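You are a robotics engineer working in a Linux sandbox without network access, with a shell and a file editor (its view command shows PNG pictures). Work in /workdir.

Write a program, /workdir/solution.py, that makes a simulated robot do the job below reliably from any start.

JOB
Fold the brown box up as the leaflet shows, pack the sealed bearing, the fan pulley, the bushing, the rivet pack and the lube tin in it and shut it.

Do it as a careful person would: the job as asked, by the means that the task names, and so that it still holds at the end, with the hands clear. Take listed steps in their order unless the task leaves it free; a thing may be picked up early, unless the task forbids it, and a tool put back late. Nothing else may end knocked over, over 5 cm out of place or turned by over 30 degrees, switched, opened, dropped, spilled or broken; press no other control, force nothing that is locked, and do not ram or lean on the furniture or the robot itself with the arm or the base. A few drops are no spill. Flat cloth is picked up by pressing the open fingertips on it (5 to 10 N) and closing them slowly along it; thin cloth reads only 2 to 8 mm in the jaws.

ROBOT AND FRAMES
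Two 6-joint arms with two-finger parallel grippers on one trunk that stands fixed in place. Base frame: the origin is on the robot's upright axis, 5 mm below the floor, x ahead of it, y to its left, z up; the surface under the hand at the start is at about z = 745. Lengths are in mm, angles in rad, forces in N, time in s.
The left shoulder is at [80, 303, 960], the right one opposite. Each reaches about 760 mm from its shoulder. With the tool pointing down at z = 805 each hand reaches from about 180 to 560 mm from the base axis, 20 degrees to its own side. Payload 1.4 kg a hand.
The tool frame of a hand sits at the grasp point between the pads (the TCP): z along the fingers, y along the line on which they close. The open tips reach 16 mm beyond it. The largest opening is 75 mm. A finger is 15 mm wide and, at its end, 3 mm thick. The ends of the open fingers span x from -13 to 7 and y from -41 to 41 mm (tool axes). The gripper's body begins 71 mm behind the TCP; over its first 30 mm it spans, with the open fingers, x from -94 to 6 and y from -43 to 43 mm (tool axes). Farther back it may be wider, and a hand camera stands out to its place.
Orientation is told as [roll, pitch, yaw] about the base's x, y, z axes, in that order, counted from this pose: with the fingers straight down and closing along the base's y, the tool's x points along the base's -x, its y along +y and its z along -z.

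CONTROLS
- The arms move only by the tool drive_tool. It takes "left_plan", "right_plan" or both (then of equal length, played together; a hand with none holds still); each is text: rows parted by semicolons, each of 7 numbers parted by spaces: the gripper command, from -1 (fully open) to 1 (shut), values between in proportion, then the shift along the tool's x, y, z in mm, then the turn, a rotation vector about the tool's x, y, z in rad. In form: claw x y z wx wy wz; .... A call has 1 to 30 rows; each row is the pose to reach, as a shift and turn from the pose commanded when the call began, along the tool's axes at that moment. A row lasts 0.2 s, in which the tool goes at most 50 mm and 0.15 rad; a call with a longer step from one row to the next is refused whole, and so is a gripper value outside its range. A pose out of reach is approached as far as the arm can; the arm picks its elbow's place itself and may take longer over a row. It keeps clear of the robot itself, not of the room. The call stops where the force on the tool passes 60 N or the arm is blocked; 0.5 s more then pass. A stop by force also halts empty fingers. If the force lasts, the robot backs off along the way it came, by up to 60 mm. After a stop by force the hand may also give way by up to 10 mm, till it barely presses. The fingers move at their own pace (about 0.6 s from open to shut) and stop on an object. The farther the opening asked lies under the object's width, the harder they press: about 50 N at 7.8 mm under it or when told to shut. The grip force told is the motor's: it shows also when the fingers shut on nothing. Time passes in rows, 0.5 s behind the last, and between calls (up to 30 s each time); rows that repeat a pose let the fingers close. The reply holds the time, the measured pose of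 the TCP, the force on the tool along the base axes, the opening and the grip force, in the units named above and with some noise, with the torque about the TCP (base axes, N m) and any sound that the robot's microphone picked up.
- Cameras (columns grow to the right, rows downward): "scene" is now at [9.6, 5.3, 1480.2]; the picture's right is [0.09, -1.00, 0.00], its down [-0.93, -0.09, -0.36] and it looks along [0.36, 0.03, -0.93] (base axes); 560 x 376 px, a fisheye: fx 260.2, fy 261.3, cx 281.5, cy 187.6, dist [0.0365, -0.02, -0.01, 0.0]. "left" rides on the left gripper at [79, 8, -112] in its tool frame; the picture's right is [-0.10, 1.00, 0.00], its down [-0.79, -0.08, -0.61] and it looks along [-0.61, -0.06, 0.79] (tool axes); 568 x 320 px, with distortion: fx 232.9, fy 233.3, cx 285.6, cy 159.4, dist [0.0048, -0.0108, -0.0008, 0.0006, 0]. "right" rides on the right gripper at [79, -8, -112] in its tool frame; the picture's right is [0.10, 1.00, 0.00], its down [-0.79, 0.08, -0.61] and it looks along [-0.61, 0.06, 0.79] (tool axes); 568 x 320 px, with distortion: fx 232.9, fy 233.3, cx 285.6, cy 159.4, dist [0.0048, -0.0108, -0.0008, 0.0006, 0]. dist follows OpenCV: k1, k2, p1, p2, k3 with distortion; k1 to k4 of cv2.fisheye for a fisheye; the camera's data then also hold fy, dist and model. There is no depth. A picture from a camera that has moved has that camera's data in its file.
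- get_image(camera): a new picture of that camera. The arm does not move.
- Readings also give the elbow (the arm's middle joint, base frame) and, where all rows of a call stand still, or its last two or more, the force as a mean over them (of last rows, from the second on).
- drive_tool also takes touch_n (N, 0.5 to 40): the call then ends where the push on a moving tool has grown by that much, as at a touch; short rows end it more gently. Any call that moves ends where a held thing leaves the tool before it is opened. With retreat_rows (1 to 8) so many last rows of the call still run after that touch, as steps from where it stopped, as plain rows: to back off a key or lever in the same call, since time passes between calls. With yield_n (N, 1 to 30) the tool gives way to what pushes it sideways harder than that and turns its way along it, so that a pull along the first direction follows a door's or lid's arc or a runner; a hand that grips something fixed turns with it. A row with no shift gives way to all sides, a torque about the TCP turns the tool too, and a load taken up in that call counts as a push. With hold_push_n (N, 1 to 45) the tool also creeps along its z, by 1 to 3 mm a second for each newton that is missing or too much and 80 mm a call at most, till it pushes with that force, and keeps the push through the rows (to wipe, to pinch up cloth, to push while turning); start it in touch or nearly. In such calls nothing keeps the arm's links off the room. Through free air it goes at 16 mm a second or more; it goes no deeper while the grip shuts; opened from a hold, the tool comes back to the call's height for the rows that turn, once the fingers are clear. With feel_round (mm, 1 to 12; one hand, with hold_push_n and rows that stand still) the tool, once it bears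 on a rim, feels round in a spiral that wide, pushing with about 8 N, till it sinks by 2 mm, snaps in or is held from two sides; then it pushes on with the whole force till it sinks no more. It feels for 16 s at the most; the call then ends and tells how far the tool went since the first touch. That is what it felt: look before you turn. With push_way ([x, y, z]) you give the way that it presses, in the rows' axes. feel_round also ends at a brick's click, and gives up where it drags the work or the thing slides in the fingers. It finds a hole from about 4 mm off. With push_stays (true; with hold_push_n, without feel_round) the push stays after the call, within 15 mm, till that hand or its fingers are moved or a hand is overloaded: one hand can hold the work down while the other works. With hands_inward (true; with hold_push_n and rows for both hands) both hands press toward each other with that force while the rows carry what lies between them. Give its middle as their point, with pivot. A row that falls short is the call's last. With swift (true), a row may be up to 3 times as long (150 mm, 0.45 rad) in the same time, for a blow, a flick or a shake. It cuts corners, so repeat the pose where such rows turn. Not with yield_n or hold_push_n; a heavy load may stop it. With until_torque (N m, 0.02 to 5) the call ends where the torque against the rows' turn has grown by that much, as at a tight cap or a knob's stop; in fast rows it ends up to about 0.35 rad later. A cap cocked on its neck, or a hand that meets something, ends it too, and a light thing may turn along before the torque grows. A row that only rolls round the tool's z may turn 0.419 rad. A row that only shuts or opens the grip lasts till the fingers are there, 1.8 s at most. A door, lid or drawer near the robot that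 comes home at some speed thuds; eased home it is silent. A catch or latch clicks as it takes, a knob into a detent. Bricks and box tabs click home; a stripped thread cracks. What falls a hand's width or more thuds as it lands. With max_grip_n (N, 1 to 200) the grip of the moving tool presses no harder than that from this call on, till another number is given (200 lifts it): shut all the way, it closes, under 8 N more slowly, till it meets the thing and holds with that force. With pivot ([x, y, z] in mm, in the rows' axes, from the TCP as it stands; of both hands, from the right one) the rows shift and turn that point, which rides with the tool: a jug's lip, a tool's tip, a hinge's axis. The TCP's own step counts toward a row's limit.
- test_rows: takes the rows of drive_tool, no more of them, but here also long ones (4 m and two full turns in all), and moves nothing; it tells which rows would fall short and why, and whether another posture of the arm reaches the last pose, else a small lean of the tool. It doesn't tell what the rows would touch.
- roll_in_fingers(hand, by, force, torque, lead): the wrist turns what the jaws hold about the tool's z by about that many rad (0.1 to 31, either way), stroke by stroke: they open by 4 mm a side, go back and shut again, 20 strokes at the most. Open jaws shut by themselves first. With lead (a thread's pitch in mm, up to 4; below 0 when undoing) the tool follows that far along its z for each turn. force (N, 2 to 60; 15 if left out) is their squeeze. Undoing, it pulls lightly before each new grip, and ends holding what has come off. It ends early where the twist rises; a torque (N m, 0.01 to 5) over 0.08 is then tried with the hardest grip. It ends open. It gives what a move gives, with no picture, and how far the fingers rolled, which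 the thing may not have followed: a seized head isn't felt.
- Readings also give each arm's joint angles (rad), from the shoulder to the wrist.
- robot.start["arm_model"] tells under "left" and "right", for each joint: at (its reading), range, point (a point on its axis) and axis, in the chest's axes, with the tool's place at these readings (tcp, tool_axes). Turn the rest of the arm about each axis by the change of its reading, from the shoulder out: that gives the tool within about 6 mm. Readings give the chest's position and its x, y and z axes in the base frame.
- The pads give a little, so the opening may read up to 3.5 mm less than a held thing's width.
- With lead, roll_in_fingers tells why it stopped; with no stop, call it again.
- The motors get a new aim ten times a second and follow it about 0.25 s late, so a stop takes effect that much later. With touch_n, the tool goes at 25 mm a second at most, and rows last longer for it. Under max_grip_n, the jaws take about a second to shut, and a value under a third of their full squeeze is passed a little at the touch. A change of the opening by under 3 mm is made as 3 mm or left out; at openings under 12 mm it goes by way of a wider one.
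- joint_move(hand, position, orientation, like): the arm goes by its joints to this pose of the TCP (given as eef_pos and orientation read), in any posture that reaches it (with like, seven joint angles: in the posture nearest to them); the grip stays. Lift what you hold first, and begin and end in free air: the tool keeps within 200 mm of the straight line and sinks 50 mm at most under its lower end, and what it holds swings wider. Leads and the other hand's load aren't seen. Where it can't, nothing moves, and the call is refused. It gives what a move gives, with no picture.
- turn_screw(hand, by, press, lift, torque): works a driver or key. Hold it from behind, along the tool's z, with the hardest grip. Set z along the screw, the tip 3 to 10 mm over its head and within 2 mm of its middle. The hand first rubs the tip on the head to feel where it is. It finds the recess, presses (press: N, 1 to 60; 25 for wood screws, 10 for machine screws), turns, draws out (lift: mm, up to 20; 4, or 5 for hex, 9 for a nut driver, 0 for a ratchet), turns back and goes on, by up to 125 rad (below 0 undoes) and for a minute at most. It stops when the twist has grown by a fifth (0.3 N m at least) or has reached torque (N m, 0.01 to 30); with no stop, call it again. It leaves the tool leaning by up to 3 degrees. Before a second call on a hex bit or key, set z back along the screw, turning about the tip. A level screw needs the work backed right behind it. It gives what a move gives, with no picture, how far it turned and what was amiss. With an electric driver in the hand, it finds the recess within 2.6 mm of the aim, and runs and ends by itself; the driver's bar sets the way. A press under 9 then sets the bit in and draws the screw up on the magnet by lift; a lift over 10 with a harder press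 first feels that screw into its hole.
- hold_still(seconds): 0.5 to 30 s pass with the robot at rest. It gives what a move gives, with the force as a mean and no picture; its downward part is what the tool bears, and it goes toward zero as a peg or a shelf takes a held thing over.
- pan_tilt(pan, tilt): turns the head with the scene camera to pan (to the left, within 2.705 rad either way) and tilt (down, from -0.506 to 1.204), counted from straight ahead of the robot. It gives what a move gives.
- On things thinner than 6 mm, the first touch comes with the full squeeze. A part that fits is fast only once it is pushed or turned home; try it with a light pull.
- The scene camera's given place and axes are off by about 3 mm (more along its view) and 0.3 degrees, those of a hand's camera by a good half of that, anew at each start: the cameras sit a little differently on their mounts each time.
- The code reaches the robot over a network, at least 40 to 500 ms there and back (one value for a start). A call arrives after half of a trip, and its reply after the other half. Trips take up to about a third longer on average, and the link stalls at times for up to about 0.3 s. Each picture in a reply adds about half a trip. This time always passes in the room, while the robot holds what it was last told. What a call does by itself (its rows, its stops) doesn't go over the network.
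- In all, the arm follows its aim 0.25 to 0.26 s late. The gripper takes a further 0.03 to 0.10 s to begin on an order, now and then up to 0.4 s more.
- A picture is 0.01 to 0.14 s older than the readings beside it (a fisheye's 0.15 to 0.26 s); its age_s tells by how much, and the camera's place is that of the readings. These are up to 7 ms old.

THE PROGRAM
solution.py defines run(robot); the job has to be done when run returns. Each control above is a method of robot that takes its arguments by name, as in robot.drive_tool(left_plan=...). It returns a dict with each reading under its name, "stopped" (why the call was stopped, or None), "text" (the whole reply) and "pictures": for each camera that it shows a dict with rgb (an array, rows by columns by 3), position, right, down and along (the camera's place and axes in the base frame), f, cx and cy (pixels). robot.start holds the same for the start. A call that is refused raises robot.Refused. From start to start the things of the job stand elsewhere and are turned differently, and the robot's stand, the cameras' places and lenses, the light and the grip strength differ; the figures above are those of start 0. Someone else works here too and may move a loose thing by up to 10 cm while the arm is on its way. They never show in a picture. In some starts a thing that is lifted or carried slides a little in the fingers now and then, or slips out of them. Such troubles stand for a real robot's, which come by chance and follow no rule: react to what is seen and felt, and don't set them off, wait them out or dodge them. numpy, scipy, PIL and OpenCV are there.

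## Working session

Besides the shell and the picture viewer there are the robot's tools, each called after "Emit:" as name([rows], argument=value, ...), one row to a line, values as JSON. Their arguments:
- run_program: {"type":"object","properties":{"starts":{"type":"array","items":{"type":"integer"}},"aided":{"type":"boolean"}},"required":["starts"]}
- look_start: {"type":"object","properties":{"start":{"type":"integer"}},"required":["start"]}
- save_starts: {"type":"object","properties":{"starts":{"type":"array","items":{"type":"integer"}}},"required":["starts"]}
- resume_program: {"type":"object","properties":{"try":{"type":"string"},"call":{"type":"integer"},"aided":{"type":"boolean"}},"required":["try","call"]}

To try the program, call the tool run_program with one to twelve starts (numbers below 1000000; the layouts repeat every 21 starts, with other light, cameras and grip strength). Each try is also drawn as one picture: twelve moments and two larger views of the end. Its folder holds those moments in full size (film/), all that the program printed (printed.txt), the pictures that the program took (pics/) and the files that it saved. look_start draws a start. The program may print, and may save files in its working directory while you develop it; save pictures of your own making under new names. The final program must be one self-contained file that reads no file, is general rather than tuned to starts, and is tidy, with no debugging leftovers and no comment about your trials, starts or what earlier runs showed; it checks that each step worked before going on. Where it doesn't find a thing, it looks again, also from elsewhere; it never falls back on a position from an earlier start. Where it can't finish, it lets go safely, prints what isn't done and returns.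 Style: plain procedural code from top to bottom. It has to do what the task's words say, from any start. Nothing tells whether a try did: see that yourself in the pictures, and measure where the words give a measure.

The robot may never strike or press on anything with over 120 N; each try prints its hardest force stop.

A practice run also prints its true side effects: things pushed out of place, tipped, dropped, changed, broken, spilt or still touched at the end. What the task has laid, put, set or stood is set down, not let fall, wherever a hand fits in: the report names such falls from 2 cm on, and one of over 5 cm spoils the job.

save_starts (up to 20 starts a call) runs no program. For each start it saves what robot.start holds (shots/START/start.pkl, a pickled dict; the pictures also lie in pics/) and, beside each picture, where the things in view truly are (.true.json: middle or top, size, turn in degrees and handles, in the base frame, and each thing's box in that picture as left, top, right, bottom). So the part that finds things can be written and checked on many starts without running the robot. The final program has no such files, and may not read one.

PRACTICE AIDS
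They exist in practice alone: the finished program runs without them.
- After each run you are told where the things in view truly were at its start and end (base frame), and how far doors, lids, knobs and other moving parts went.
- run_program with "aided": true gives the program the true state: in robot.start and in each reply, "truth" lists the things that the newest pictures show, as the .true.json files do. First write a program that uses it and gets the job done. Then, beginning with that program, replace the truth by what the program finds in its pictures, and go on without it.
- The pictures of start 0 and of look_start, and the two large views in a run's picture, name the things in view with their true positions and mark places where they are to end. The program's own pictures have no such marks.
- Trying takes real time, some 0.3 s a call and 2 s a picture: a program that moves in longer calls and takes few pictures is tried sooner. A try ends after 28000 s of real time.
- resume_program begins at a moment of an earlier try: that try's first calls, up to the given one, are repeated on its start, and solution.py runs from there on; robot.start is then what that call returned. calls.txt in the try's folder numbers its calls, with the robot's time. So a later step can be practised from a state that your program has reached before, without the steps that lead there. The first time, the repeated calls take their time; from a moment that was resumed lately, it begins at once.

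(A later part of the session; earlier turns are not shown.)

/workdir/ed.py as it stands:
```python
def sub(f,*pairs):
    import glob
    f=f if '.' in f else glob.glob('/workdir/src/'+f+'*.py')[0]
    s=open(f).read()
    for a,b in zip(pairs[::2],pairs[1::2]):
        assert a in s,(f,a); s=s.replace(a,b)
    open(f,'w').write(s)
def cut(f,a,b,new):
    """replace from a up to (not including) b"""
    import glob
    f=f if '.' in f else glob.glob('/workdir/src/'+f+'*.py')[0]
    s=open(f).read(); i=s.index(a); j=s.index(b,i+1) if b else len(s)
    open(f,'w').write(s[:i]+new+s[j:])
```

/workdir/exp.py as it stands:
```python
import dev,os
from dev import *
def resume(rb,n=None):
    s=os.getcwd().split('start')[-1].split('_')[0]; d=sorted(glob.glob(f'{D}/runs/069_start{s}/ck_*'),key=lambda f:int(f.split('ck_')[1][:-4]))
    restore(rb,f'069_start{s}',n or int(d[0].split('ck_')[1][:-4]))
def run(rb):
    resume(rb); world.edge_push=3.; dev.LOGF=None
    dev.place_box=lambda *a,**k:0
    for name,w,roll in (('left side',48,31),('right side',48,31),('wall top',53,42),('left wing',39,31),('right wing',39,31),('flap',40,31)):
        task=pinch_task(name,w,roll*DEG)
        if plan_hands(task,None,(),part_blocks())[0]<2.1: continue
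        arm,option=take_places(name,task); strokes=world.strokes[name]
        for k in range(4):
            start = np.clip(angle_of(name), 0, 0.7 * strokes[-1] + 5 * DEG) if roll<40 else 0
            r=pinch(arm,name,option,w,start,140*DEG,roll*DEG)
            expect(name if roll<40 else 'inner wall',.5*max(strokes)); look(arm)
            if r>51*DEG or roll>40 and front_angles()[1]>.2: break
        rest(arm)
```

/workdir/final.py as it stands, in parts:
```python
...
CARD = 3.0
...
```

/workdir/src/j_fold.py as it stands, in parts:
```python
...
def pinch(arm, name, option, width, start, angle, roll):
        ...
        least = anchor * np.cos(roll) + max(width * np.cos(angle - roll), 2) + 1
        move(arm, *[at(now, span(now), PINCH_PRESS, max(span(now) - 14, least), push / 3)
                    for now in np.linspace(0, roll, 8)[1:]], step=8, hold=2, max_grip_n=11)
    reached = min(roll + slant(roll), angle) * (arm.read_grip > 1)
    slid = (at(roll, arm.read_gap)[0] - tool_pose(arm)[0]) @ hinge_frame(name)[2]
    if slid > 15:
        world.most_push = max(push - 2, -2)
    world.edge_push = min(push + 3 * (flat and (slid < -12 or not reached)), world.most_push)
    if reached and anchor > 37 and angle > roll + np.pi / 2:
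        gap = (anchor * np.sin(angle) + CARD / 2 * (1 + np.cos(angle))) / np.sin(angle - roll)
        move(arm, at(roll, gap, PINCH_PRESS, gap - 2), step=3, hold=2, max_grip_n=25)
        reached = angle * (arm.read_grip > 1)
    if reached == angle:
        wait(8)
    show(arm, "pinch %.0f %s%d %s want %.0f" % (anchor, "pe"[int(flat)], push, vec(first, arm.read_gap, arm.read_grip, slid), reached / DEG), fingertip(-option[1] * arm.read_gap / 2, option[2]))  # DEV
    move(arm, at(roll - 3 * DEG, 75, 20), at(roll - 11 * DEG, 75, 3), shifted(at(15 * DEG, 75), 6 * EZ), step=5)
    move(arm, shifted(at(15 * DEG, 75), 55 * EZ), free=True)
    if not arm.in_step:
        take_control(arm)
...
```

```bash
cd /workdir && cat src/i_work.py; cat dev.py; cat exp_full.py; cat stub.py; cat build.py
```

```text
# ---------------------------------------------------------------- placing the box and the hands

HOLD_GAP = 60.0
GOOD_RATING = 2.6
PITCHES = np.arange(-20, 41, 10) * DEG


def holding(spots, press):
    """The task of pressing both fingertips on flat card, at one of these places in the box frame."""
    def keys(x, y, heading, pitch):
        point = place(box_point(x, y, CARD / 2), hand_axes(blend(EX, EY, heading), pitch),
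                      fingertip(0, pitch), HOLD_GAP, -press * EZ)
        return [shifted(point, 70 * EZ), shifted(point, 0), point]

    options = [(*spot, heading, pitch) for spot, heading, pitch
               in product(spots, np.arange(0, 360, 30) * DEG, vec(-20, 15, 35) * DEG)]
    return options, keys, lambda x, y, *_: spots[x, y]


def swept_blocks(arm, points):
    return [ball for p, R, _, _ in points for ball in arm_blocks(arm, true_joints_for(arm, p, R))]


def plan_hands(task, helping, moving, parts):
    """The best rating, arm and options for a task and for the other hand's task that helps it."""
    best = 0, None, None, None
    for rating, arm, option in ranked(*task, blocks=parts, touched=card_blocks(moving), count=5):
        if not helping:
            return rating, arm, option, None
        if best[0] > rating - 0.1:
            break
        keys = task[1](*option)
        guarded = [ball for p, R, gap, force in keys
                   for ball in guard_blocks(arm, true_joints_for(arm, p, R), gap, force)]
        blocks = parts + card_blocks(flat_panels()) + swept_blocks(arm, keys)
        for second, _, help_option in ranked(*helping, [other(arm)], blocks, guarded=guarded):
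            both = max(min(rating, second) + 0.2 * (rating + second - 6), 0.01)
            if both > best[0]:
                best = both, arm, option, help_option
    return best


def pose_change(start, end):
    return np.concatenate([(end - start)[..., :2], wrap(end - start)[..., 2:]], -1)


def pose_distance(start, end):
    return norm(pose_change(start, end) * [1, 0.7, 170])


def card_on_way(poses, count):
    """Points of the card at so many stages of a slide to each of these poses."""
    stages = world.x[POSE] + np.linspace(0, pose_change(world.x[POSE], poses), count)
    origin, R = box_pose()
    points = (card_points(world.x, SLAB_POINTS[::4], SLAB_PANEL[::4]) - origin) @ R
    return points @ turn(EZ, -stages[..., 2]) + (stages * [1, 1, 0] + origin * EZ)[..., None, :]


def slide_effort():
    """What a slide costs; it is more trouble with a flat or a laden box."""
    return 3 if not upright_walls() else 1 if world.packed else 0.3


def reachable_poses(pull):
    """The present pose and those that the box can be slid to, each with a cost that pulls toward the work pose."""
    poses = world.work_pose + vec(*product(range(-150, 121, 25), range(-320, 321, 40), np.arange(-50, 51, 10) * DEG))
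    points = card_on_way(poses, 4)
    room = distance(points, fixed_blocks()).min(-1)
    overhang = (off_table(points[-1]) * (points[-1, ..., 2] < table_height() + 6)).max(-1)
    steady = np.maximum(off_table(points[-1].mean(-2)), off_table(poses) + 30) < -70
    usable = (room.min(0) > np.minimum(room[0], 20) - 2) & (room[-1] > 20) & steady
    in_way = sum((norm(points[1:, usable] - world.parts[name].centre).min((0, 2)) < 52)
                 * (20 if name in world.unmovable else 0.1) for name in loose_parts())
    efforts = slide_effort() + np.maximum(overhang[usable] - 30, 0) / 150
    poses = np.vstack([world.x[POSE], poses[usable]])
    return poses, pull * pose_distance(poses, world.work_pose) / 200 + np.r_[0, in_way + efforts]


def best_pose(tasks, rating_here, pull):
    """Where the box had best be for one hand's task or for both hands' tasks."""
    poses, costs = reachable_poses(pull)
    shapes = [(*stack([keys(*option) for option in options])[:2], vec(*[cost(*option) for option in options]))
              for options, keys, cost in tasks]

    def in_reach(pose, arm, p, R, option_costs):
        change, origin = pose_change(poses[0], pose), box_pose()[0]
        turning = turn(EZ, change[2])
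        ease = joint_ease(arm, true_joints_for(arm, (p - origin) @ turning.T + origin + change * [1, 1, 0],
                                               turning @ R))
        return ((2 + np.minimum(ease, 1) - option_costs) * (ease > 0)).max()

    hopes, best, best_value, trials = GOOD_RATING - costs, poses[0], -9, 0
    while trials < 30 and hopes.max() > best_value + 0.02:
        k = hopes.argmax()
        reach = vec(*[[in_reach(poses[k], arm, *shape) for arm in world.arms] for shape in shapes])
        bound = np.minimum(reach[0], reach[1:, ::-1].min(0, initial=3)).max()
        if bound > 0 and bound - costs[k] < hopes[k] - 0.01:
            hopes[k] = bound - costs[k]
            continue
        if bound > 0:
            move_box(poses[k])
            rating, trials = min(rating_here(), GOOD_RATING), trials + 1
            move_box(poses[0])
            if rating > 0 and rating - costs[k] > best_value:
                best, best_value = poses[k], rating - costs[k]
            hopes = np.minimum(hopes, max(rating, 1.5) + pose_distance(poses, poses[k]) / 60 - costs)
        hopes[k] = -np.inf
    return best


def upright_walls():
    return [name for name in WALLS if angle_of(name) > 70 * DEG]


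def slide_box(pose):
    """Take the box to this x, y and yaw: by an upright wall or, while it has none, by pressing on its floor."""
    start, origin, walls = world.x[POSE], box_pose()[0].copy(), upright_walls()
    change = pose_change(start, pose)

    def at(option, share, held=True):
        wall, along, flip, pitch = option
        if walls:
            angle = angle_of(walls[wall])
            p, R, gap, force = crease_point(walls[wall], option[1:], 0, polar(26, angle), angle - 88 * DEG,
                                            0.0 if held else 26.0)
        else:
            p, R, gap, force = crease_point(WALLS[wall], option[1:], 0, (-100, CARD / 2), 0.0, 75.0, (0, -12 * held))
        turning = turn(EZ, share * change[2])
        return origin + share * change * [1, 1, 0] + turning @ (p - origin), turning @ R, gap, force

    def keys(*option):
        return [shifted(at(option, 0, False), 55 * EZ)] + [at(option, share) for share in (0, 0.5, 1)]

    options = [(wall, *option) for wall in range(len(walls or WALLS)) for option in crease_options((-45, 0, 45))]
    arm, option = choose("slide the box", options, keys, lambda _, *option: crease_cost(*option),
                         blocks=part_blocks(*world.packed), touched=card_blocks(FRONT))
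    travel(arm, keys(*option)[0])
    move(arm, at(option, 0, False), step=10, free=True)
    move(arm, at(option, 0), hold=4, max_grip_n=25)
    move(arm, *[at(option, share) for share in np.linspace(0, 1, 7)[1:]], step=10, hold=2, free=bool(walls))
    move(arm, at(option, 1, False), hold=3)
    move_box(start + change)
    move(arm, shifted(arm.aim, 40 * EZ), shifted(arm.aim, 70 * EZ, 75.0), step=12)
    leave(arm)


def place_box(tasks, rating_here, pull=1.0):
    for _ in range(4):
        pose = best_pose(tasks, rating_here, pull)
        if pose_distance(world.x[POSE], pose) < 8:
            break
        log("slide", pose * [1, 1, 1 / DEG])  # DEV
        if make_room([block(point, (0, 0, 0), pad=15) for point in card_on_way(pose, 4)[1:].reshape(-1, 3)]):
            slide_box(pose)


def plan_work(what, task, helping=None, moving=()):
    """The arm and the options for a task and its helping task, with the parts that hinder them put aside."""
    unhindered, arm, option, _ = plan_hands(task, helping, moving, [])
    plan = plan_hands(task, helping, moving, part_blocks())
    if plan[0] < min(unhindered, GOOD_RATING) - 0.2:
        make_room(swept_blocks(arm, task[1](*option)))
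        plan = plan_hands(task, helping, moving, part_blocks())
    if not plan[0]:
        raise Failed("the arms have no room to " + what)
    log("plan", what, plan[1].hand[0], np.round(plan[2], 1).tolist(), np.round(plan[3] or [], 1).tolist(), round(plan[0] - 2, 2))  # DEV
    return plan[1:]


def take_places(what, task, helping=None, moving=()):
    """Place the box for a task, put the helping hand in its place and bring the other to its start."""
    place_box([task, helping] if helping else [task], lambda: plan_hands(task, helping, moving, [])[0])
    arm, option, help_option = plan_work(what, task, helping, moving)
    if helping:
        first, *others = helping[1](*help_option)
        travel(other(arm), first)
        move(other(arm), *others)
    travel(arm, task[1](*option)[0])
    look(arm)
    return arm, option


def work(arm, points, step=6.0, **options):
    """Follow a path while the holding hand leans against its sideways force."""
    path, holder = through(arm.aim, points, step), other(arm)
    p, R, gap, force = holder.aim
    leaning = [(p, R, gap, np.r_[-0.8 * point[3][:2], force[2:]]) for point in path]
    play_joints([track(arm, path), track(holder, leaning)], **options)
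    arm.aim, holder.aim = path[-1], leaning[-1]


def bend(arm, points, stride=5):
    """Work along points a few at a time, and adjust their forces by how far the hand lags or leads."""
    effort = 1.0
    efforts = []  # DEV
    for first in range(0, len(points), stride):
        work(arm, [(p, R, gap, force * np.repeat((effort, 1), 3))
                   for p, R, gap, force in points[first:first + stride]], 9)
        q = true_joints(arm)
        push = joint_loads(arm, q, arm.aim[3])[1]
        lag = push @ (true_joints_for(arm, *arm.aim[:2]) - q) / (push @ (push / STIFFNESS) + 0.02)
        efforts.append("%.1f %s" % (effort * (1 + lag), trs(world.last)))  # DEV
        effort = np.clip(effort * (1 + 0.7 * lag), 0.4, 1.8)
    log(" | ".join(efforts))  # DEV


def leave(arm):
    """Take both hands away from the box."""
    rest(arm)
    holder = other(arm)
    if not at_rest(holder):
        move(holder, shifted(holder.aim, 0), shifted(holder.aim, 70 * EZ), step=20)
        rest(holder)
    take_stock()


import glob,os,pickle
D=os.path.dirname(os.path.abspath(__file__))
for f in sorted(glob.glob(D+'/src/*.py')): exec(compile(open(f).read(),f,'exec'))
np.set_printoptions(suppress=True,precision=1,linewidth=200)
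SH={'left side':'Ls','right side':'Rs','left front ear':'Lfe','right front ear':'Rfe','left back ear':'Lbe','right back ear':'Rbe','front wall':'F','wall top':'T','inner wall':'I','back wall':'B','lid':'Lid','lid flap':'Fl','left lid wing':'Lw','right lid wing':'Rw'}
MY={v:k.replace('lid flap','flap').replace('lid wing','wing') for k,v in SH.items()}
def tr(r):
    o={}
    for t in r.get('truth',[]):
        if 'now' in t and t['name'][10:] in SH: o[SH[t['name'][10:]]]=t['now']
        if t['name']=='brown box': o['box']=(*t['centre'],t['yaw'],t['tilt'])
    return o
_seen={}
def trs(r,all=False):
    o=[]
    for k,v in sorted(tr(r).items()):
        v=tuple(int(a) for a in v) if k=='box' else round(v)
        if all or np.abs(np.subtract(_seen.get(k,0),v)).max()>(2 if k=='box' else 1): o.append(f'{k}={v}'.replace(' ','')); _seen[k]=v
    return ' '.join(o)
LOGF=None
def out(*a):
    t=' '.join(' '.join(str(v).split()).replace('[ ','[').replace(', ',',') for v in a)
    if LOGF: LOGF.write(t+'\n'); LOGF.flush()
    else: print(t)
log=lambda *a:out(*[np.array(v) if isinstance(v,list) and v and isinstance(v[0],np.floating) else v for v in a])
def show(a,tag='',t=vec(7,0,16)):
    p,R=tool_pose(a); c,Rb=box_pose()
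    I=lambda v:','.join('%d'%round(x) for x in v)
    out(' ',tag,'tip',I(Rb.T@(p+R@t-c)),'F',I(Rb.T@np.array(world.last.get(a.hand+'_contact_force',[0,0,0]))),trs(world.last))
import zlib
def dump(): return zlib.compress(pickle.dumps({k:v for k,v in vars(world).items() if k not in('robot','last')}),1)
def undump(b): world.strokes={n:[0] for n in PANELS}; vars(world).setdefault('edge_push',3.); vars(world).setdefault('most_push',11.); vars(world).setdefault('locked',False); vars(world).update(pickle.loads(zlib.decompress(b) if b[0]==0x78 else b))
def checkpoint(what):
    if LOGF: open(f'ck_{world.robot.n}.pkl','wb').write(dump())
    out('##',world.robot.n,what,'t%d'%world.robot.t)
def restore(rb,run,n):
    undump(open(glob.glob(f'{D}/runs/{run}*/ck_{n}.pkl')[0],'rb').read()); world.robot=rb; rb.n=n
def snapshot(): return {'world':dump()}
def overlay(view,k=2):
    im=cv2.resize(view.picture['rgb'][...,::-1],None,fx=k,fy=k,interpolation=cv2.INTER_CUBIC)
    cs,_=cv2.findContours(cv2.resize(np.uint8(view.hidden>0),None,fx=k,fy=k),cv2.RETR_LIST,cv2.CHAIN_APPROX_NONE); cv2.drawContours(im,cs,-1,(255,0,255),1)
    e=getattr(view,'edges',None) or visible_edges(view,world.x,camera_pose(view,world.x)); off=getattr(view,'offset',np.zeros(len(e.panel)))
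    for p,o,b in zip(e.pixels,off,e.beyond):
        cv2.circle(im,tuple(np.int32(((p+.5)*k-.5)*16)),12,(0,255,0) if abs(o)<1.2 else (0,0,255) if np.isfinite(o) else (255,255,0) if b>=0 else (0,255,255),-1,cv2.LINE_AA,4)
    return im[::-1,::-1].copy() if view.arm else im
def sheet(ims,n=2,f='v/a.png'):
    h=max(i.shape[0] for i in ims); w=max(i.shape[1] for i in ims); ims=[np.pad(i,((0,h-i.shape[0]),(0,w-i.shape[1]),(0,0))) for i in ims]
    while len(ims)%n: ims.append(ims[0]*0)
    cv2.imwrite(f,np.vstack([np.hstack(ims[i:i+n]) for i in range(0,len(ims),n)]))
def why(task,arms=None,blocks=(),touched=None):
    keys=stack([task[1](*o) for o in task[0]]); p,R,gap,force=keys
    touched=(card_blocks() if touched is None else touched)+[table_block()]
    for a in arms or world.arms:
        q=true_joints_for(a,p,R); m=joint_margin(a,q); c=clearance(a,q,gap,fixed_blocks()+list(blocks),touched)
        push=joint_loads(a,q,force)[1]; s=strain(a,q,push); am=joint_margin(a,q+push/STIFFNESS)
        k=np.argmax(np.minimum.reduce([(m-.05)/.2,(c-2)/20,(1.25-s)/.25,(am-.04)/.15]).min(1)); print(a.hand,np.round(task[0][k],2).tolist(),'jm',m[k].round(2).tolist(),'cl',c[k].round(),'strain',s[k].round(2).tolist(),'aim',am[k].round(2).tolist())

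TRUE={}; THINGS={}; FRESH={}; world.clicks=0
def note_truth(r):
    t=tr(r); TRUE.update(t); THINGS.update({t['name']:t for t in r.get('truth',[])})
    if r.get('pictures'): FRESH.update(t)
    else: FRESH.clear()
def part_error(p): return 'err %s'%(p.centre[:2]-THINGS[p.name]['centre'][:2]).round() if p.name in THINGS else ''
_est={}
def compare(q):
    o=[]
    for k,n in MY.items():
        g=round(world.x[crease(n)]/DEG); t=round(FRESH[k]) if k in FRESH else None; g0,t0=_est.get(k,(0,0))
        if abs(g-g0)>2 or t is not None and abs(t-t0)>3: o.append(f'{k}{g}'+(f'({t})' if t is not None and abs(t-g)>2 else '')); _est[k]=g,t0 if t is None else t
    p=world.x[POSE]*[1,1,1/DEG]
    if np.abs(p-_est.get('p',0)).max()>4: o.append('@%d,%d,%d'%tuple(p.round())); _est['p']=p
    if 'box' in FRESH:
        v=FRESH['box']; e=np.r_[world.x[BOX][:3]-v[:3],wrap(world.x[BOX][3]-v[3]*DEG)/DEG]
        if np.abs(e-_est.get('e',99)).max()>3.5: o.append('err%d,%d,%d,%d'%tuple(e.round())); _est['e']=e
    if o or q<.8: out(' L%d'%world.robot.n,'%.2f'%q,*o)
def state(run,n):
    """offline: the world as it was at the last picture up to call n"""
    import rec
    L=rec.load(glob.glob(D+'/runs/'+run+'*')[0])
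    undump([x[3] for x in L[1:] if 'world' in x[3] and x[3]['n']<=n][-1]['world']); return L
def patch():
    """older pickles lack the furniture"""
    if hasattr(world,'furniture'):
        old=bool(world.furniture); del world.furniture; R=turn(EZ,0.03)
        world.table=block((540,0,table_height()),(360,620,.1),R) if old else block((600,0,table_height()),(300,500,.1))
        foot=vec(650,30,table_height()); world.walls=[]; world.table_warmth=-.1
        world.leaflet=[block(foot + R @ vec(87, 0, 125), (153, 222, 3), R @ turn(EY, -55 * DEG)),block(foot + R @ vec(140, 0, 50), (70, 215, 50), R)]*old
        for a in world.arms: a.table_warmth=-.1
def plan_view(tag='',extra=()):
    k=.26; im=np.full((270,380,3),255,np.uint8); P=lambda p:np.int32(np.stack([190-k*p[...,1],265-k*p[...,0]],-1)*16)
    def rect(b,c,t=1): cv2.polylines(im,[P(b[:3]+(vec((1,1,0),(1,-1,0),(-1,-1,0),(-1,1,0))*b[3:6])@b[7:].reshape(3,3).T)],True,c,t,cv2.LINE_AA,4)
    rect(world.table,(200,120,0)); rect(PLINTH,(0,0,0)); [rect(b,(120,120,120)) for b in world.leaflet[:1]]
    for a in world.arms: cv2.circle(im,tuple(P(a.shoulder)),int(480*k*16),(200,255,200),1,cv2.LINE_AA,4)
    for x,c in [(world.x,(40,100,180))]+[(e,(0,170,0)) for e in extra]:
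        for n,it in PANELS.items(): cv2.polylines(im,[P(np.array([panel_point(n,p,x) for p in it.outline]))],True,c,1,cv2.LINE_AA,4)
    for n,p in world.parts.items(): cv2.circle(im,tuple(P(p.centre)),int(p.size[0]/2*k*16),{'s':(130,130,130),'f':(0,0,0),'b':(0,180,220),'r':(0,0,255),'l':(255,0,0)}[n[0]],-1,cv2.LINE_AA,4)
    cv2.putText(im,str(tag),(3,14),0,.5,(0,0,0)); im[0]=im[:,0]=0
    return im
def restore_at(rb,run,n):
    """the world at any call of an earlier run"""
    import rec
    for name,k,r,note in rec.load(glob.glob(D+'/runs/'+run+'*')[0])[1:]:
        if note['n']>n: break
        if 'world' in note: undump(note['world'])
        for arm in getattr(world,'arms',[]):
            if 'left_eef_pos' in r: read_arm(arm,r)
            if arm.hand+'_plan' in k:
                row=np.array(k[arm.hand+'_plan'].split(';')[-1].split(),float); p,R=chain(arm,arm.command)[:2]
                arm.command=solve_joints(arm,p+R@row[1:4],R@rot(row[4:])); arm.gap=37.5*(1-row[0])
    world.robot=rb; rb.n=n; world.last=rb.start
    for arm in world.arms: arm.aim=here(arm)
def tips(a,tag=''):
    p,R=tool_pose(a); c,Rb=box_pose(); I=lambda v:','.join('%.0f'%x for x in v)
    t=[Rb.T@(p+R@vec(1+6*np.sign(-R[2,0]),s*a.read_gap/2,16)-c) for s in(-1,1)]
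    out(tag,*['%s,%.1f'%(I(v[:2]),v[2]) for v in t],'gap',a.read_gap,a.read_grip,'F',I(Rb.T@world.last.get(a.hand+'_contact_force',np.zeros(3))),'T',I(100*Rb.T@world.last.get(a.hand+'_wrist_torque',np.zeros(3))),trs(world.last))
def hem_state(arm,tag):
    t=tr(world.last); p,R=tool_pose(arm); c,Rb=box_pose()
    out(' ',tag,'tip',(Rb.T@(p+R@vec(-5,0,16)-c)+[0,91.5,0]).round(),'rail',(Rb.T@(p+R@RAIL-c)+[0,91.5,0]).round(),'gap',arm.read_gap,arm.read_grip,'F',(Rb.T@world.last.get(arm.hand+'_contact_force',np.zeros(3))).round(),[t.get(k) for k in('F','T','I','Ls')],t.get('box'))

def panel_point(name, point, x=None):
    shift, R = panel_frames(world.x if x is None else x)[name]
    return shift + world.x[SIZE] * R @ point
import dev
from dev import *
def run(rb): dev.run(rb); checkpoint('end')
import sys,traceback
sys.path.insert(0,'/workdir')
import rec, exp, dev
def run(robot):
    dev.LOGF=open('log.txt','w')
    try: exp.run(rec.Rec(robot))
    except Exception as e:
        t=('EXC',repr(e),[f'{f.name}:{f.lineno}' for f in traceback.extract_tb(e.__traceback__)[1:]]); print(*t); dev.out(*t)
"""build.py [file]: the self-contained program (default final.py); 'cp stub.py solution.py' gives the logging stub"""
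import glob,re,sys
text='\n\n\n'.join(''.join(l for l in open(f) if not l.rstrip().endswith('# DEV')).strip('\n') for f in sorted(glob.glob('/workdir/src/*.py')))+'\n'
out=sys.argv[1] if len(sys.argv)>1 else 'final.py'
open('/workdir/'+out,'w').write(text); compile(text,out,'exec')
for i,l in enumerate(text.split('\n')):
    if len(l)>120: print('long',i+1,len(l),l.strip()[:60])
for n in re.findall(r'^def (\w+)',text,re.M)+[w for m in re.findall(r'^([A-Z][A-Z_, ]+) =',text,re.M) for w in m.split(', ')]:
    if len(re.findall(r'\b'+n+r'\b',text))<2: print('unused',n)
import collections
print([n for n,c in collections.Counter(re.findall(r'^def (\w+)',text,re.M)).items() if c>1],text.count('\n'),'lines')
```

```bash
cd /workdir && cp exp_full.py exp.py && cat > /tmp/e.py <<'EOF'
from ed import *
sub('j_fold',"""    if reached and anchor > 37 and angle > roll + np.pi / 2:
        gap = (anchor * np.sin(angle) + CARD / 2 * (1 + np.cos(angle))) / np.sin(angle - roll)
""","""    lever = anchor + min(slid + 3, 0)
    if reached and lever > 36 and angle > roll + np.pi / 2:
        gap = (lever * np.sin(angle) + CARD / 2 * (1 + np.cos(angle))) / np.sin(angle - roll)
""")
EOF
PYTHONPATH=. python /tmp/e.py && python build.py solution.py && grep -h "pinch" runs/069_start44/log.txt | cut -c1-150 | tail -22
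```

```text
[] 2528 lines
 pinch 29 [56.5,42.3] want 64 tip -84,244,1 F -7,-3,18 Lw=18
 pinch 29 [55.4,43.2] want 64 tip -88,245,1 F -7,-1,18 Lw=20
 pinch 29 [56.9,42.1] want 68 tip -86,245,1 F -8,-1,18 Lw=62
 pinch 30 [56.9,36.9] want 79 tip -78,243,1 F -6,0,18 Lw=90 Rs=89
 pinch 37 [57.4,14.8] want 160 tip -74,244,2 F -5,-3,21 Lw=141
 pinch 28 [63.0,44.7] want 55 tip 74,271,1 F 6,-4,16 
 pinch 28 [np.float64(66.5296737571858),42.1] want 62 tip 74,267,1 F 6,-2,16 
 pinch 28 [np.float64(66.7866181900494),46.0] want 55 tip 74,267,0 F 7,-2,15 Rw=7
 pinch 29 [69.0,41.2] want 68 tip 66,266,0 F 4,-2,17 
 pinch 28 [np.float64(66.64725686285628),43.0] want 59 tip 74,267,0 F 7,-1,16 Rw=8
 pinch 29 [64.6,44.4] want 63 tip 74,264,1 F 7,-2,17 Rw=9
 pinch 28 [np.float64(66.70466779964785),43.5] want 57 tip 74,263,0 F 6,-2,15 Rw=11
 pinch 29 [67.0,43.9] want 69 tip 74,265,1 F 9,0,15 Rw=50 box=(419,-120,748,1,0)
 pinch 34 [68.0,40.8] want 106 tip 66,242,1 F 7,-2,17 Rw=99
 pinch 43 [53.9,16.2] want 160 tip 58,242,1 F 5,0,19 Rw=159
 pinch 28 [np.float64(67.33475984634842),48.3] want 39 tip -1,302,2 F 0,6,26 Fl=7
 pinch 28 [62.2,43.2] want 64 tip -6,304,2 F 0,6,26 Fl=10
 pinch 27 [np.float64(66.66544196790186),43.8] want 58 tip -3,303,2 F 2,5,27 Fl=13
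 pinch 28 [57.8,43.8] want 64 tip -5,302,2 F -1,6,26 Fl=14
 pinch 27 [np.float64(66.90816645274997),45.9] want 50 tip -4,302,2 F -1,6,26 Fl=16
 pinch 30 [64.6,49.8] want 83 tip -5,293,2 F -1,5,27 Fl=66
 pinch 35 [61.6,43.6] want 100 tip -6,286,2 F -1,8,28 Fl=91
```

Emit:
run_program(starts=[60,63])

```text
start 60: the program ran to its end; ended at 822 s after 440 calls; force stops 0; side effects: none; picture: runs/082_start60/film.png
truly, at the start (base frame, mm): brown box middle [380.0, -100.0, 742.0], turned 5.0 degrees; sealed bearing middle [631.0, -260.0, 748.0], turned 115.0 degrees; brown box inside top [380.0, -98.0, 743.0], turned 5.0 degrees; fan pulley middle [410.0, -363.0, 751.0], turned 34.0 degrees; bushing middle [295.0, -346.0, 749.0], turned -121.0 degrees; rivet pack middle [462.0, 314.0, 750.0], turned -128.0 degrees; lube tin middle [443.0, 445.0, 750.0], turned -180.0 degrees; brown box left front ear middle [265.0, -228.0, 742.0], turned to -0.0 degrees (shut 90.0, open 0.0); brown box front wall middle [390.0, -216.0, 742.0], turned to -0.0 degrees (shut 90.0, open 0.0); brown box wall top middle [393.0, -243.0, 742.0], turned to -0.0 degrees (shut 90.0, open 0.0); brown box left lid wing middle [246.0, 119.0, 742.0], turned to 0.0 degrees (shut 90.0, open 0.0); brown box inner wall middle [395.0, -270.0, 742.0], turned to 0.0 degrees (shut 90.0, open 0.0); brown box left back ear middle [246.0, 4.0, 742.0], turned to 0.0 degrees (shut 90.0, open 0.0); brown box lid middle [361.0, 125.0, 742.0], turned to 0.0 degrees (shut 90.0, open 0.0); brown box back wall middle [371.0, 15.0, 742.0], turned to -0.0 degrees (shut 90.0, open 0.0); brown box left side middle [255.0, -111.0, 742.0], turned to 0.0 degrees (shut 90.0, open 0.0)
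truly, at the end (base frame, mm): brown box middle [393.0, -109.0, 742.0], turned -1.0 degrees; sealed bearing middle [631.0, -260.0, 748.0], turned 115.0 degrees; brown box inside top [393.0, -107.0, 743.0], turned -1.0 degrees; fan pulley middle [410.0, -363.0, 751.0], turned 34.0 degrees; bushing middle [295.0, -346.0, 749.0], turned -121.0 degrees; rivet pack middle [462.0, 314.0, 750.0], turned -128.0 degrees; lube tin middle [443.0, 445.0, 750.0], turned -180.0 degrees; brown box left front ear middle [265.0, -223.0, 742.0], turned to 0.1 degrees (shut 90.0, open 0.0); brown box inner wall middle [389.0, -279.0, 742.0], turned to -0.0 degrees (shut 90.0, open 0.0); brown box wall top middle [390.0, -252.0, 742.0], turned to -0.0 degrees (shut 90.0, open 0.0); brown box front wall middle [391.0, -224.0, 742.0], turned to 0.1 degrees (shut 90.0, open 0.0); brown box left lid wing middle [282.0, 123.0, 742.0], turned to 0.0 degrees (shut 90.0, open 0.0); brown box lid flap middle [399.0, 224.0, 742.0], turned to 0.0 degrees (shut 90.0, open 0.0); brown box left side middle [267.0, -106.0, 742.0], turned to 0.1 degrees (shut 90.0, open 0.0); brown box lid middle [397.0, 118.0, 742.0], turned to -0.0 degrees (shut 90.0, open 0.0); brown box right front ear middle [507.0, -228.0, 761.0], turned to -0.0 degrees (shut 90.0, open 0.0)
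truly, parts that move: brown box left front ear turns from 90 (shut) to 0 (open) degrees: -0 at the start, -0 to 0.1 on the way, 0.1 at the end; brown box front wall turns from 90 (shut) to 0 (open) degrees: -0 at the start, -0 to 0.1 on the way, 0.1 at the end; brown box wall top turns from 90 (shut) to 0 (open) degrees: -0 at the start, -0 to -0 on the way, -0 at the end; brown box left lid wing turns from 90 (shut) to 0 (open) degrees: 0 at the start, 0 to 0 on the way, 0 at the end; brown box inner wall turns from 90 (shut) to 0 (open) degrees: 0 at the start, 0 to 0 on the way, -0 at the end; brown box left back ear turns from 90 (shut) to 0 (open) degrees: 0 at the start, 0 to 0.1 on the way, 0.1 at the end; brown box lid turns from 90 (shut) to 0 (open) degrees: 0 at the start, -0.1 to 0 on the way, -0 at the end; brown box back wall turns from 90 (shut) to 0 (open) degrees: -0 at the start, -0 to 0.1 on the way, 0 at the end
Stopped, could not fold the right side. Not done: folding the sides and ears, folding the front wall, folding the back wall and lid, packing the parts, shutting the box.

start 63: the program ran to its end; ended at 914 s after 558 calls; force stops 0; side effects: none; picture: runs/082_start63/film.png
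truly, at the start (base frame, mm): brown box middle [442.0, -243.0, 746.0], turned 20.0 degrees; sealed bearing middle [250.0, -422.0, 753.0], turned 36.0 degrees; brown box inside top [441.0, -241.0, 748.0], turned 20.0 degrees; fan pulley middle [347.0, -598.0, 755.0], turned -124.0 degrees; bushing middle [341.0, -443.0, 753.0], turned 142.0 degrees; rivet pack middle [586.0, 59.0, 754.0], turned 164.0 degrees; lube tin middle [519.0, 286.0, 755.0], turned 0.0 degrees; brown box left side middle [324.0, -286.0, 746.0], turned to 0.0 degrees (shut 90.0, open 0.0); brown box left front ear middle [364.0, -396.0, 746.0], turned to -0.0 degrees (shut 90.0, open 0.0); brown box left back ear middle [285.0, -177.0, 746.0], turned to 0.0 degrees (shut 90.0, open 0.0); brown box front wall middle [481.0, -352.0, 746.0], turned to -0.0 degrees (shut 90.0, open 0.0); brown box wall top middle [491.0, -378.0, 746.0], turned to -0.0 degrees (shut 90.0, open 0.0); brown box lid flap middle [329.0, 70.0, 746.0], turned to 0.0 degrees (shut 90.0, open 0.0); brown box back wall middle [403.0, -134.0, 746.0], turned to -0.0 degrees (shut 90.0, open 0.0); brown box inner wall middle [500.0, -403.0, 746.0], turned to 0.0 degrees (shut 90.0, open 0.0); brown box left lid wing middle [255.0, -66.0, 746.0], turned to 0.0 degrees (shut 90.0, open 0.0)
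truly, at the end (base frame, mm): brown box middle [367.0, -262.0, 746.0], turned 18.0 degrees; sealed bearing middle [241.0, -427.0, 753.0], turned 36.0 degrees; brown box inside top [366.0, -260.0, 748.0], turned 18.0 degrees; fan pulley middle [347.0, -598.0, 755.0], turned -124.0 degrees; bushing middle [310.0, -458.0, 753.0], turned 148.0 degrees; rivet pack middle [586.0, 59.0, 754.0], turned 164.0 degrees; lube tin middle [519.0, 286.0, 755.0], turned 0.0 degrees; brown box left side middle [248.0, -301.0, 746.0], turned to 0.0 degrees (shut 90.0, open 0.0); brown box left front ear middle [285.0, -413.0, 746.0], turned to 0.2 degrees (shut 90.0, open 0.0); brown box left back ear middle [211.0, -192.0, 746.0], turned to 0.0 degrees (shut 90.0, open 0.0); brown box front wall middle [403.0, -372.0, 746.0], turned to 0.1 degrees (shut 90.0, open 0.0); brown box back wall middle [330.0, -152.0, 746.0], turned to 0.0 degrees (shut 90.0, open 0.0); brown box wall top middle [412.0, -398.0, 746.0], turned to 0.1 degrees (shut 90.0, open 0.0); brown box left lid wing middle [185.0, -80.0, 746.0], turned to 0.0 degrees (shut 90.0, open 0.0); brown box inner wall middle [420.0, -423.0, 746.0], turned to 0.0 degrees (shut 90.0, open 0.0); brown box lid flap middle [262.0, 54.0, 746.0], turned to 0.0 degrees (shut 90.0, open 0.0)
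truly, parts that move: brown box left side turns from 90 (shut) to 0 (open) degrees: 0 at the start, 0 to 0.1 on the way, 0 at the end; brown box left front ear turns from 90 (shut) to 0 (open) degrees: -0 at the start, -0 to 0.2 on the way, 0.2 at the end; brown box left back ear turns from 90 (shut) to 0 (open) degrees: 0 at the start, 0 to 0.1 on the way, 0 at the end; brown box front wall turns from 90 (shut) to 0 (open) degrees: -0 at the start, -0 to 0.3 on the way, 0.1 at the end; brown box wall top turns from 90 (shut) to 0 (open) degrees: -0 at the start, -0 to 0.1 on the way, 0.1 at the end; brown box lid flap turns from 90 (shut) to 0 (open) degrees: 0 at the start, 0 to 0 on the way, 0 at the end; brown box back wall turns from 90 (shut) to 0 (open) degrees: -0 at the start, -0 to 0.1 on the way, 0 at the end; brown box inner wall turns from 90 (shut) to 0 (open) degrees: 0 at the start, 0 to 0 on the way, 0 at the end
Stopped, could not fold the right side. Not done: folding the sides and ears, folding the front wall, folding the back wall and lid, packing the parts, shutting the box.
```

```bash
cd /workdir && cat exp_edge.py; cat tips.py; sed -n 20,50p runs/082_start60/calls.txt | cut -c1-200
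```

```text
import dev,os
from dev import *
def resume(rb,n=None):
    s=os.getcwd().split('start')[-1].split('_')[0]; d=sorted(glob.glob(f'{D}/runs/069_start{s}/ck_*'),key=lambda f:int(f.split('ck_')[1][:-4]))
    restore(rb,f'069_start{s}',n or int(d[0].split('ck_')[1][:-4]))
def run(rb):
    resume(rb); world.edge_push=3.; dev.LOGF=None
    dev.place_box=lambda *a,**k:0
    for name,w,roll in (('left side',48,31),('right side',48,31),('wall top',53,42),('left wing',39,31),('right wing',39,31),('flap',40,31)):
        task=pinch_task(name,w,roll*DEG)
        if plan_hands(task,None,(),part_blocks())[0]<2.1: continue
        arm,option=take_places(name,task); strokes=world.strokes[name]
        for k in range(4):
            start = np.clip(angle_of(name), 0, 0.7 * strokes[-1] + 5 * DEG) if roll<40 else 0
            r=pinch(arm,name,option,w,start,140*DEG,roll*DEG)
            expect(name if roll<40 else 'inner wall',.5*max(strokes)); look(arm)
            if r>51*DEG or roll>40 and front_angles()[1]>.2: break
        rest(arm)
"""fingertip places in the box frame for logged calls: tips.py RUN a:b (call numbers)"""
import sys,glob,rec
from dev import *
d=sorted(glob.glob(f'runs/{sys.argv[1]}*'))[-1]; L=rec.load(d)
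I=lambda v:','.join('%.0f'%x for x in v)
for rng in sys.argv[2:]:
  a,b=[int(v) for v in rng.split(':')]
  for n,k,r,note in L[1:]:
    i=note['n']
    if i>b: break
    if 'world' in note: undump(note['world'])
    for arm in getattr(world,'arms',[]):
        if 'left_eef_pos' in r: read_arm(arm,r)
        if arm.hand+'_plan' in k:
            rows=k[arm.hand+'_plan'].split(';'); row=np.array(rows[-1].split(),float); p,R=chain(arm,arm.command)[:2]
            arm.command=solve_joints(arm,p+R@row[1:4],R@rot(row[4:]))
            if i<a: continue
            p,R=tool_pose(arm); c,Rb=box_pose(); t=[Rb.T@(p+R@vec(1+6*np.sign(-R[2,0]),s*arm.read_gap/2,16)-c) for s in(-1,1)]
            print(i,arm.hand[0],len(rows),*['%s,%.1f'%(I(v[:2]),v[2]) for v in t],'gap',arm.read_gap,arm.read_grip,'F',I(Rb.T@r[arm.hand+'_contact_force']),'lead',I(Rb.T@(chain(arm,arm.command)[0]-arm.read_p)),trs(r))
    if n=='get_image' and i>=a: print(i,'look',k['camera'],world.x[BOX][:3],trs(r))
20 35.4 s get_image
21 39.8 s drive_tool
22 40.0 s get_image
23 45.4 s drive_tool
24 45.6 s get_image
25 51.4 s drive_tool
26 51.6 s get_image
27 54.8 s drive_tool
28 55.0 s get_image
29 58.0 s drive_tool
30 61.5 s drive_tool
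31 61.7 s get_image
32 65.0 s drive_tool
33 65.2 s get_image
34 69.2 s drive_tool
35 69.4 s get_image
36 72.7 s drive_tool
37 72.9 s get_image
38 76.5 s drive_tool
39 76.6 s get_image
40 82.4 s drive_tool
41 82.6 s get_image
42 87.2 s drive_tool
43 87.3 s get_image
44 92.3 s drive_tool
45 92.5 s get_image
46 97.6 s drive_tool
47 99.4 s get_image
48 105.8 s drive_tool
49 106.0 s get_image
50 110.7 s drive_tool
```

```bash
cd /workdir && cat src/b_arm.py; cat rec.py
```

```text
# ---------------------------------------------------------------- arm model

JOINTS = [0, 1, 3, 4, 5, 6]
SHOULDER = vec(60, 300, 0)                              # the left one, from the chest
SHOULDER_OUT, UPPER_ARM, FOREARM, FOREARM_BEND, WRIST = 20, 264, 252.2, 0.2402, 74
WRIST_TO_TCP = vec(44, 0, 166.3)
LINK_MASS = vec(0.1, 1.4, 1.0, 0.45, 0.35, 0.9)
STIFFNESS = vec(80, 80, 80, 10, 10, 10)                 # N m per rad of command lead
FRICTION = vec(7, 5, 9, 13, 17, 12) * 1e-3              # lead that sets an unloaded joint moving
LOAD_FRICTION = vec(2, 2.4, 2.2, 12, 12, 12) * 1e-3     # more lead per N m of load
LASH_TORQUE = vec(0.3, 0.3, 0.3, 0.1, 0.1, 0.1)
NO_FORCE = np.zeros(6)                                  # a force, and the tool point it acts at

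# An arm's calibration: joint zeros, flex, backlash, shoulder shift and tilt, camera mount.
ZERO, FLEX, LASH, SHIFT, TILT, MOUNT = (slice(0, 6), slice(6, 12), slice(12, 18), slice(18, 21),
                                        slice(21, 24), slice(24, 30))
CAL_MEAN = np.r_[np.zeros(6), -1e-3 * vec(1, 1, 1, 5, 5, 5), np.full(6, -1e-3), np.zeros(12)]
CAL_SPREAD = np.r_[vec(20, 20, 20, 45, 45, 45) * 1e-3, vec(0.5, 0.5, 0.6, 3, 3, 3) * 1e-3,
                   np.full(6, 1e-3), 12, 10, 8, 0.015, 0.015, 1e-4, 1.8, 1.8, 2.0, np.full(3, 0.004)]


def make_arm(start, hand, first_index):
    side = 1 if hand == "left" else -1
    arm = SimpleNamespace(
        hand=hand, side=side, cal=slice(first_index, first_index + len(CAL_MEAN)),
        shoulder=np.array(start["chest position"]) + SHOULDER * [1, side, 1],
        limits=np.array(start["arm_model"][hand]["range"])[JOINTS],
        extra=np.zeros((2, 6)), gap=75.0, way=np.zeros(6), load=None)
    arm.limits[1, 0] = -0.58                            # farther back, the upper arm meets the trunk
    read_arm(arm, start)
    arm.command = arm.q.copy()
    return arm


def chain(arm, q):
    """Nominal tool position and axes, joint points and joint axes."""
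    q1, q2, q3, q4, q5, q6 = np.moveaxis(q, -1, 0)
    out, across = blend(EX, EY, -arm.side * q1), blend(EY, -EX, -arm.side * q1)
    shoulder = arm.shoulder + SHOULDER_OUT * out
    elbow = shoulder + UPPER_ARM * blend(EZ, out, q2)
    wrist = elbow + FOREARM * blend(EZ, out, q2 + q3 - FOREARM_BEND)
    ahead = blend(EZ, out, q2 + q3 + q4)
    under = cross(across, ahead)
    hand = wrist + WRIST * ahead
    z = blend(ahead, across, arm.side * (q5 - np.pi / 2))
    x = blend(under, cross(z, under), -arm.side * q6)
    R = np.stack([x, cross(z, x), z], -1)
    points = np.stack([arm.shoulder + 0 * out, shoulder, elbow, wrist, hand - 58 * under, hand], -2)
    axes = np.stack([0 * out - arm.side * EZ, across, across, across, -arm.side * under,
                     -arm.side * z], -2)
    return hand + R @ WRIST_TO_TCP, R, points, axes


def solve_joints(arm, p, R):
    """Nominal inverse kinematics; a pose beyond the reach gives an elbow bent the wrong way."""
    hand = p - R @ WRIST_TO_TCP - arm.shoulder
    heading = np.arctan2(hand[..., 1], hand[..., 0])
    out, across = blend(EX, EY, heading), blend(EY, -EX, heading)
    x, z = R[..., 0], R[..., 2]
    slope = np.pi - np.arctan2(dot(z, out), -z[..., 2])
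    ahead = blend(EZ, out, slope)
    under = cross(across, ahead)
    wrist = hand - WRIST * ahead - SHOULDER_OUT * out
    cosine = (dot(wrist, wrist) - UPPER_ARM ** 2 - FOREARM ** 2) / (2 * UPPER_ARM * FOREARM)
    bend = np.arccos(np.clip(cosine, -1, 1)) - np.maximum(cosine - 1, 0)
    q2 = np.arctan2(dot(wrist, out), wrist[..., 2]) \
        - np.arctan2(FOREARM * np.sin(bend), UPPER_ARM + FOREARM * np.cos(bend))
    q3 = bend + FOREARM_BEND
    return np.stack([-arm.side * heading, q2, q3, slope - q2 - q3,
                     np.pi / 2 + arm.side * np.arcsin(np.clip(dot(z, across), -1, 1)),
                     -arm.side * np.arctan2(dot(x, cross(z, under)), dot(x, under))], -1)


def joint_loads(arm, q, force=NO_FORCE):
    """Motor torques that bear the arm's weight, and those that exert a force at the fingertips."""
    p, R, points, axes = chain(arm, q)
    centres = (points[..., [1, 1, 2, 5, 5, 5], :] + points[..., [1, 2, 3, 5, 5, 5], :]) / 2
    centres[..., 5, :] += R @ vec(12, 0, 45)
    outer = np.triu(np.ones((6, 6))) * LINK_MASS
    weight = 9.81e-3 * cross(axes, outer @ centres - outer.sum(1)[:, None] * points)[..., 2]
    contact = (p + apply(R, force[..., 3:]))[..., None, :]
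    return weight, 1e-3 * dot(cross(axes, contact - points), force[..., None, :3])


def strain(arm, q, push):
    """How near a push comes to the command lead at which the robot takes the arm for blocked."""
    lead = push / STIFFNESS
    return np.maximum(np.abs(lead).max(-1) / 0.29, norm(chain(arm, q + lead)[0] - chain(arm, q)[0]) / 160)


def joint_error(cal, torque):
    """True minus read joint angles."""
    return cal[..., ZERO] + cal[..., FLEX] * torque + cal[..., LASH] * np.tanh(torque / LASH_TORQUE)


def true_chain(arm, q, cal=None):
    """Tool position, tool axes and joint points in the room, for true joint angles."""
    cal = world.x[arm.cal] if cal is None else cal
    p, R, points, _ = chain(arm, q)
    tilt, origin = rot(cal[..., TILT]), arm.shoulder + cal[..., SHIFT]
    return (apply(tilt, p - arm.shoulder) + origin, tilt @ R,
            (points - arm.shoulder) @ inverse(tilt) + origin[..., None, :])


def true_joints_for(arm, p, R):
    cal = world.x[arm.cal]
    back = rot(-cal[TILT])
    return solve_joints(arm, apply(back, p - cal[SHIFT] - arm.shoulder) + arm.shoulder, back @ R)


def motor_torque(arm):
    return joint_loads(arm, arm.q)[0] + STIFFNESS * (arm.command - arm.q)


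def true_joints(arm):
    return arm.q + joint_error(world.x[arm.cal], motor_torque(arm))


def tool_pose(arm):
    return true_chain(arm, true_joints(arm))[:2]


def tool_point(arm, point):
    p, R = tool_pose(arm)
    return p + R @ point


def read_arm(arm, reply):
    arm.read_p = np.array(reply[arm.hand + "_eef_pos"])
    arm.read_R = Rotation.from_euler("xyz", reply[arm.hand + "_orientation"]).as_matrix() @ TOOL_DOWN
    arm.q = solve_joints(arm, arm.read_p, arm.read_R)
    arm.read_gap = reply[arm.hand + "_finger_gap"]
    arm.read_grip = reply[arm.hand + "_grip_force"]


import pickle,time
class Rec:
    def __init__(s,robot):
        s.r=robot; s.start=robot.start; s.Refused=robot.Refused; s.f=open('log.pkl','wb'); s.note={}; s.n=0; s.t=0
        pickle.dump(('start',{},robot.start,{}),s.f)
    def __getattr__(s,name):
        fn=getattr(s.r,name)
        def g(**k):
            t=time.time(); r=fn(**k); s.n+=1; s.t=r.get('time',s.t)
            pickle.dump((name,k,r,dict(s.note,wall=time.time()-t,n=s.n)),s.f); s.f.flush(); s.note={}
            return r
        return g
def load(d):
    L=[]
    with open(d+'/log.pkl','rb') as f:
        while True:
            try: L.append(pickle.load(f))
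            except EOFError: return L
```

```bash
cd /workdir && cp stub.py solution.py && cat > exp.py <<'EOF'
import dev
from dev import *
class Done(Exception): pass
def run(rb):
    old=dev.pinch; n=[0]
    def p(*a):
        if n[0]>=4: raise Done()
        n[0]+=1; return old(*a)
    dev.pinch=p
    try: dev.run(rb)
    except Done: pass
EOF
```

```text
(no output)
```

Emit:
run_program(starts=[60], aided=true)

```text
start 60: the program ran to its end; ended at 210 s after 103 calls; force stops 0; side effects: none; picture: runs/083_start60/film.png
truly, at the start (base frame, mm): brown box middle [380.0, -100.0, 742.0], turned 5.0 degrees; sealed bearing middle [631.0, -260.0, 748.0], turned 115.0 degrees; brown box inside top [380.0, -98.0, 743.0], turned 5.0 degrees; fan pulley middle [410.0, -363.0, 751.0], turned 34.0 degrees; bushing middle [295.0, -346.0, 749.0], turned -121.0 degrees; rivet pack middle [462.0, 314.0, 750.0], turned -128.0 degrees; lube tin middle [443.0, 445.0, 750.0], turned -180.0 degrees; brown box left front ear middle [265.0, -228.0, 742.0], turned to -0.0 degrees (shut 90.0, open 0.0); brown box front wall middle [390.0, -216.0, 742.0], turned to -0.0 degrees (shut 90.0, open 0.0); brown box wall top middle [393.0, -243.0, 742.0], turned to -0.0 degrees (shut 90.0, open 0.0); brown box left lid wing middle [246.0, 119.0, 742.0], turned to 0.0 degrees (shut 90.0, open 0.0); brown box inner wall middle [395.0, -270.0, 742.0], turned to 0.0 degrees (shut 90.0, open 0.0); brown box left back ear middle [246.0, 4.0, 742.0], turned to 0.0 degrees (shut 90.0, open 0.0); brown box lid middle [361.0, 125.0, 742.0], turned to 0.0 degrees (shut 90.0, open 0.0); brown box back wall middle [371.0, 15.0, 742.0], turned to -0.0 degrees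 (shut 90.0, open 0.0); brown box left side middle [255.0, -111.0, 742.0], turned to 0.0 degrees (shut 90.0, open 0.0)
truly, at the end (base frame, mm): brown box middle [338.0, -95.0, 742.0], turned 2.0 degrees; sealed bearing middle [631.0, -260.0, 748.0], turned 115.0 degrees; brown box inside top [337.0, -93.0, 743.0], turned 2.0 degrees; bushing middle [295.0, -346.0, 749.0], turned -121.0 degrees; rivet pack middle [462.0, 314.0, 750.0], turned -128.0 degrees; lube tin middle [443.0, 445.0, 750.0], turned -180.0 degrees; brown box right side middle [460.0, -89.0, 754.0], turned to 31.4 degrees (shut 90.0, open 0.0); brown box right front ear middle [464.0, -207.0, 754.0], turned to -0.0 degrees (shut 90.0, open 0.0); brown box right back ear middle [455.0, 26.0, 754.0], turned to 0.0 degrees (shut 90.0, open 0.0); brown box front wall middle [342.0, -210.0, 742.0], turned to 0.2 degrees (shut 90.0, open 0.0); brown box back wall middle [333.0, 21.0, 742.0], turned to 0.0 degrees (shut 90.0, open 0.0); brown box wall top middle [344.0, -238.0, 742.0], turned to -0.0 degrees (shut 90.0, open 0.0); brown box inner wall middle [345.0, -264.0, 742.0], turned to -0.0 degrees (shut 90.0, open 0.0); brown box right lid wing middle [444.0, 140.0, 742.0], turned to 0.0 degrees (shut 90.0, open 0.0); brown box left side middle [212.0, -100.0, 742.0], turned to 0.0 degrees (shut 90.0, open 0.0); brown box lid flap middle [324.0, 238.0, 742.0], turned to 0.0 degrees (shut 90.0, open 0.0)
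truly, parts that move: brown box left front ear turns from 90 (shut) to 0 (open) degrees: -0 at the start, -0 to -0 on the way, 0 at the end; brown box front wall turns from 90 (shut) to 0 (open) degrees: -0 at the start, -0 to 0.2 on the way, 0.2 at the end; brown box wall top turns from 90 (shut) to 0 (open) degrees: -0 at the start, -0 to -0 on the way, -0 at the end; brown box left lid wing turns from 90 (shut) to 0 (open) degrees: 0 at the start, 0 to 0 on the way, 0 at the end; brown box inner wall turns from 90 (shut) to 0 (open) degrees: 0 at the start, 0 to 0 on the way, -0 at the end; brown box left back ear turns from 90 (shut) to 0 (open) degrees: 0 at the start, 0 to 0.1 on the way, 0.1 at the end; brown box lid turns from 90 (shut) to 0 (open) degrees: 0 at the start, -0.1 to 0 on the way, -0 at the end; brown box back wall turns from 90 (shut) to 0 (open) degrees: -0 at the start, -0 to 0.1 on the way, 0 at the end
```

```bash
cd /workdir && cat runs/083*/log.txt | cut -c1-200
```

```text
blank 0.62
leaflet 0.87 [622. 32.] table 8 148 700 -664 1240
cal [0.9 1. 0.9 0.9 0.8 1. 0.9 0.8]
cal [0.9 0.9 0.8 0.9 0.9 0.9 0.9 0.9]
leaflet 0.87 [622. 28.] table 8 148 700 -664 1240
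saw bushing [296. -350.] 0.91
saw fan pulley [410. -368.] 0.88
saw rivet pack [464. 308.] 0.87
saw sealed bearing [630. -264.] 0.69
saw lube tin [443. 442.] 0.86
## 50 fold the right side t113
plan fold the right side r [0.0,-1.0,0.0] [] 0.98
L53 0.94 @381,-106,5 err1,-6,1,0
tilt -3.4/-3.4/.-3.8/-3.8 10.3
 pinch 19 e3 [64.4 45.2 0. -7.9] want 0 tip 91,4,0 F 4,1,22 Rs=7 box=(375,-99,742,5,0)
L63 0.91 Rs5 @375,-103,5
tilt -3.2/-3.2/...-2.8/..-3.7 15.0
 pinch 19 e6 [63.8 48.5 12.1 -0.3] want 48 tip 82,2,0 F 6,1,24 Rs=42 box=(359,-97,742,4,0)
L77 0.92 Rs20(16) @362,-102,4
tilt -3.3/-3.3/..-3.5/-3.5 14.6
 pinch 22 e6 [63.8 42.9 9.9 -2. ] want 66 tip 81,4,0 F 5,1,25 Rs=49 box=(341,-95,742,3,0)
L88 0.92 Rs32(21) @342,-100,3
## 92 fold the right side t186
plan fold the right side r [0.0,-1.0,0.0] [] 0.98
 pinch 26 p6 [66.3 56.6 8.9 -0.7] want 85 tip 76,1,-3 F 4,1,27 Rs=67 box=(338,-95,742,2,0)
L103 0.92 Rs43(31)
```

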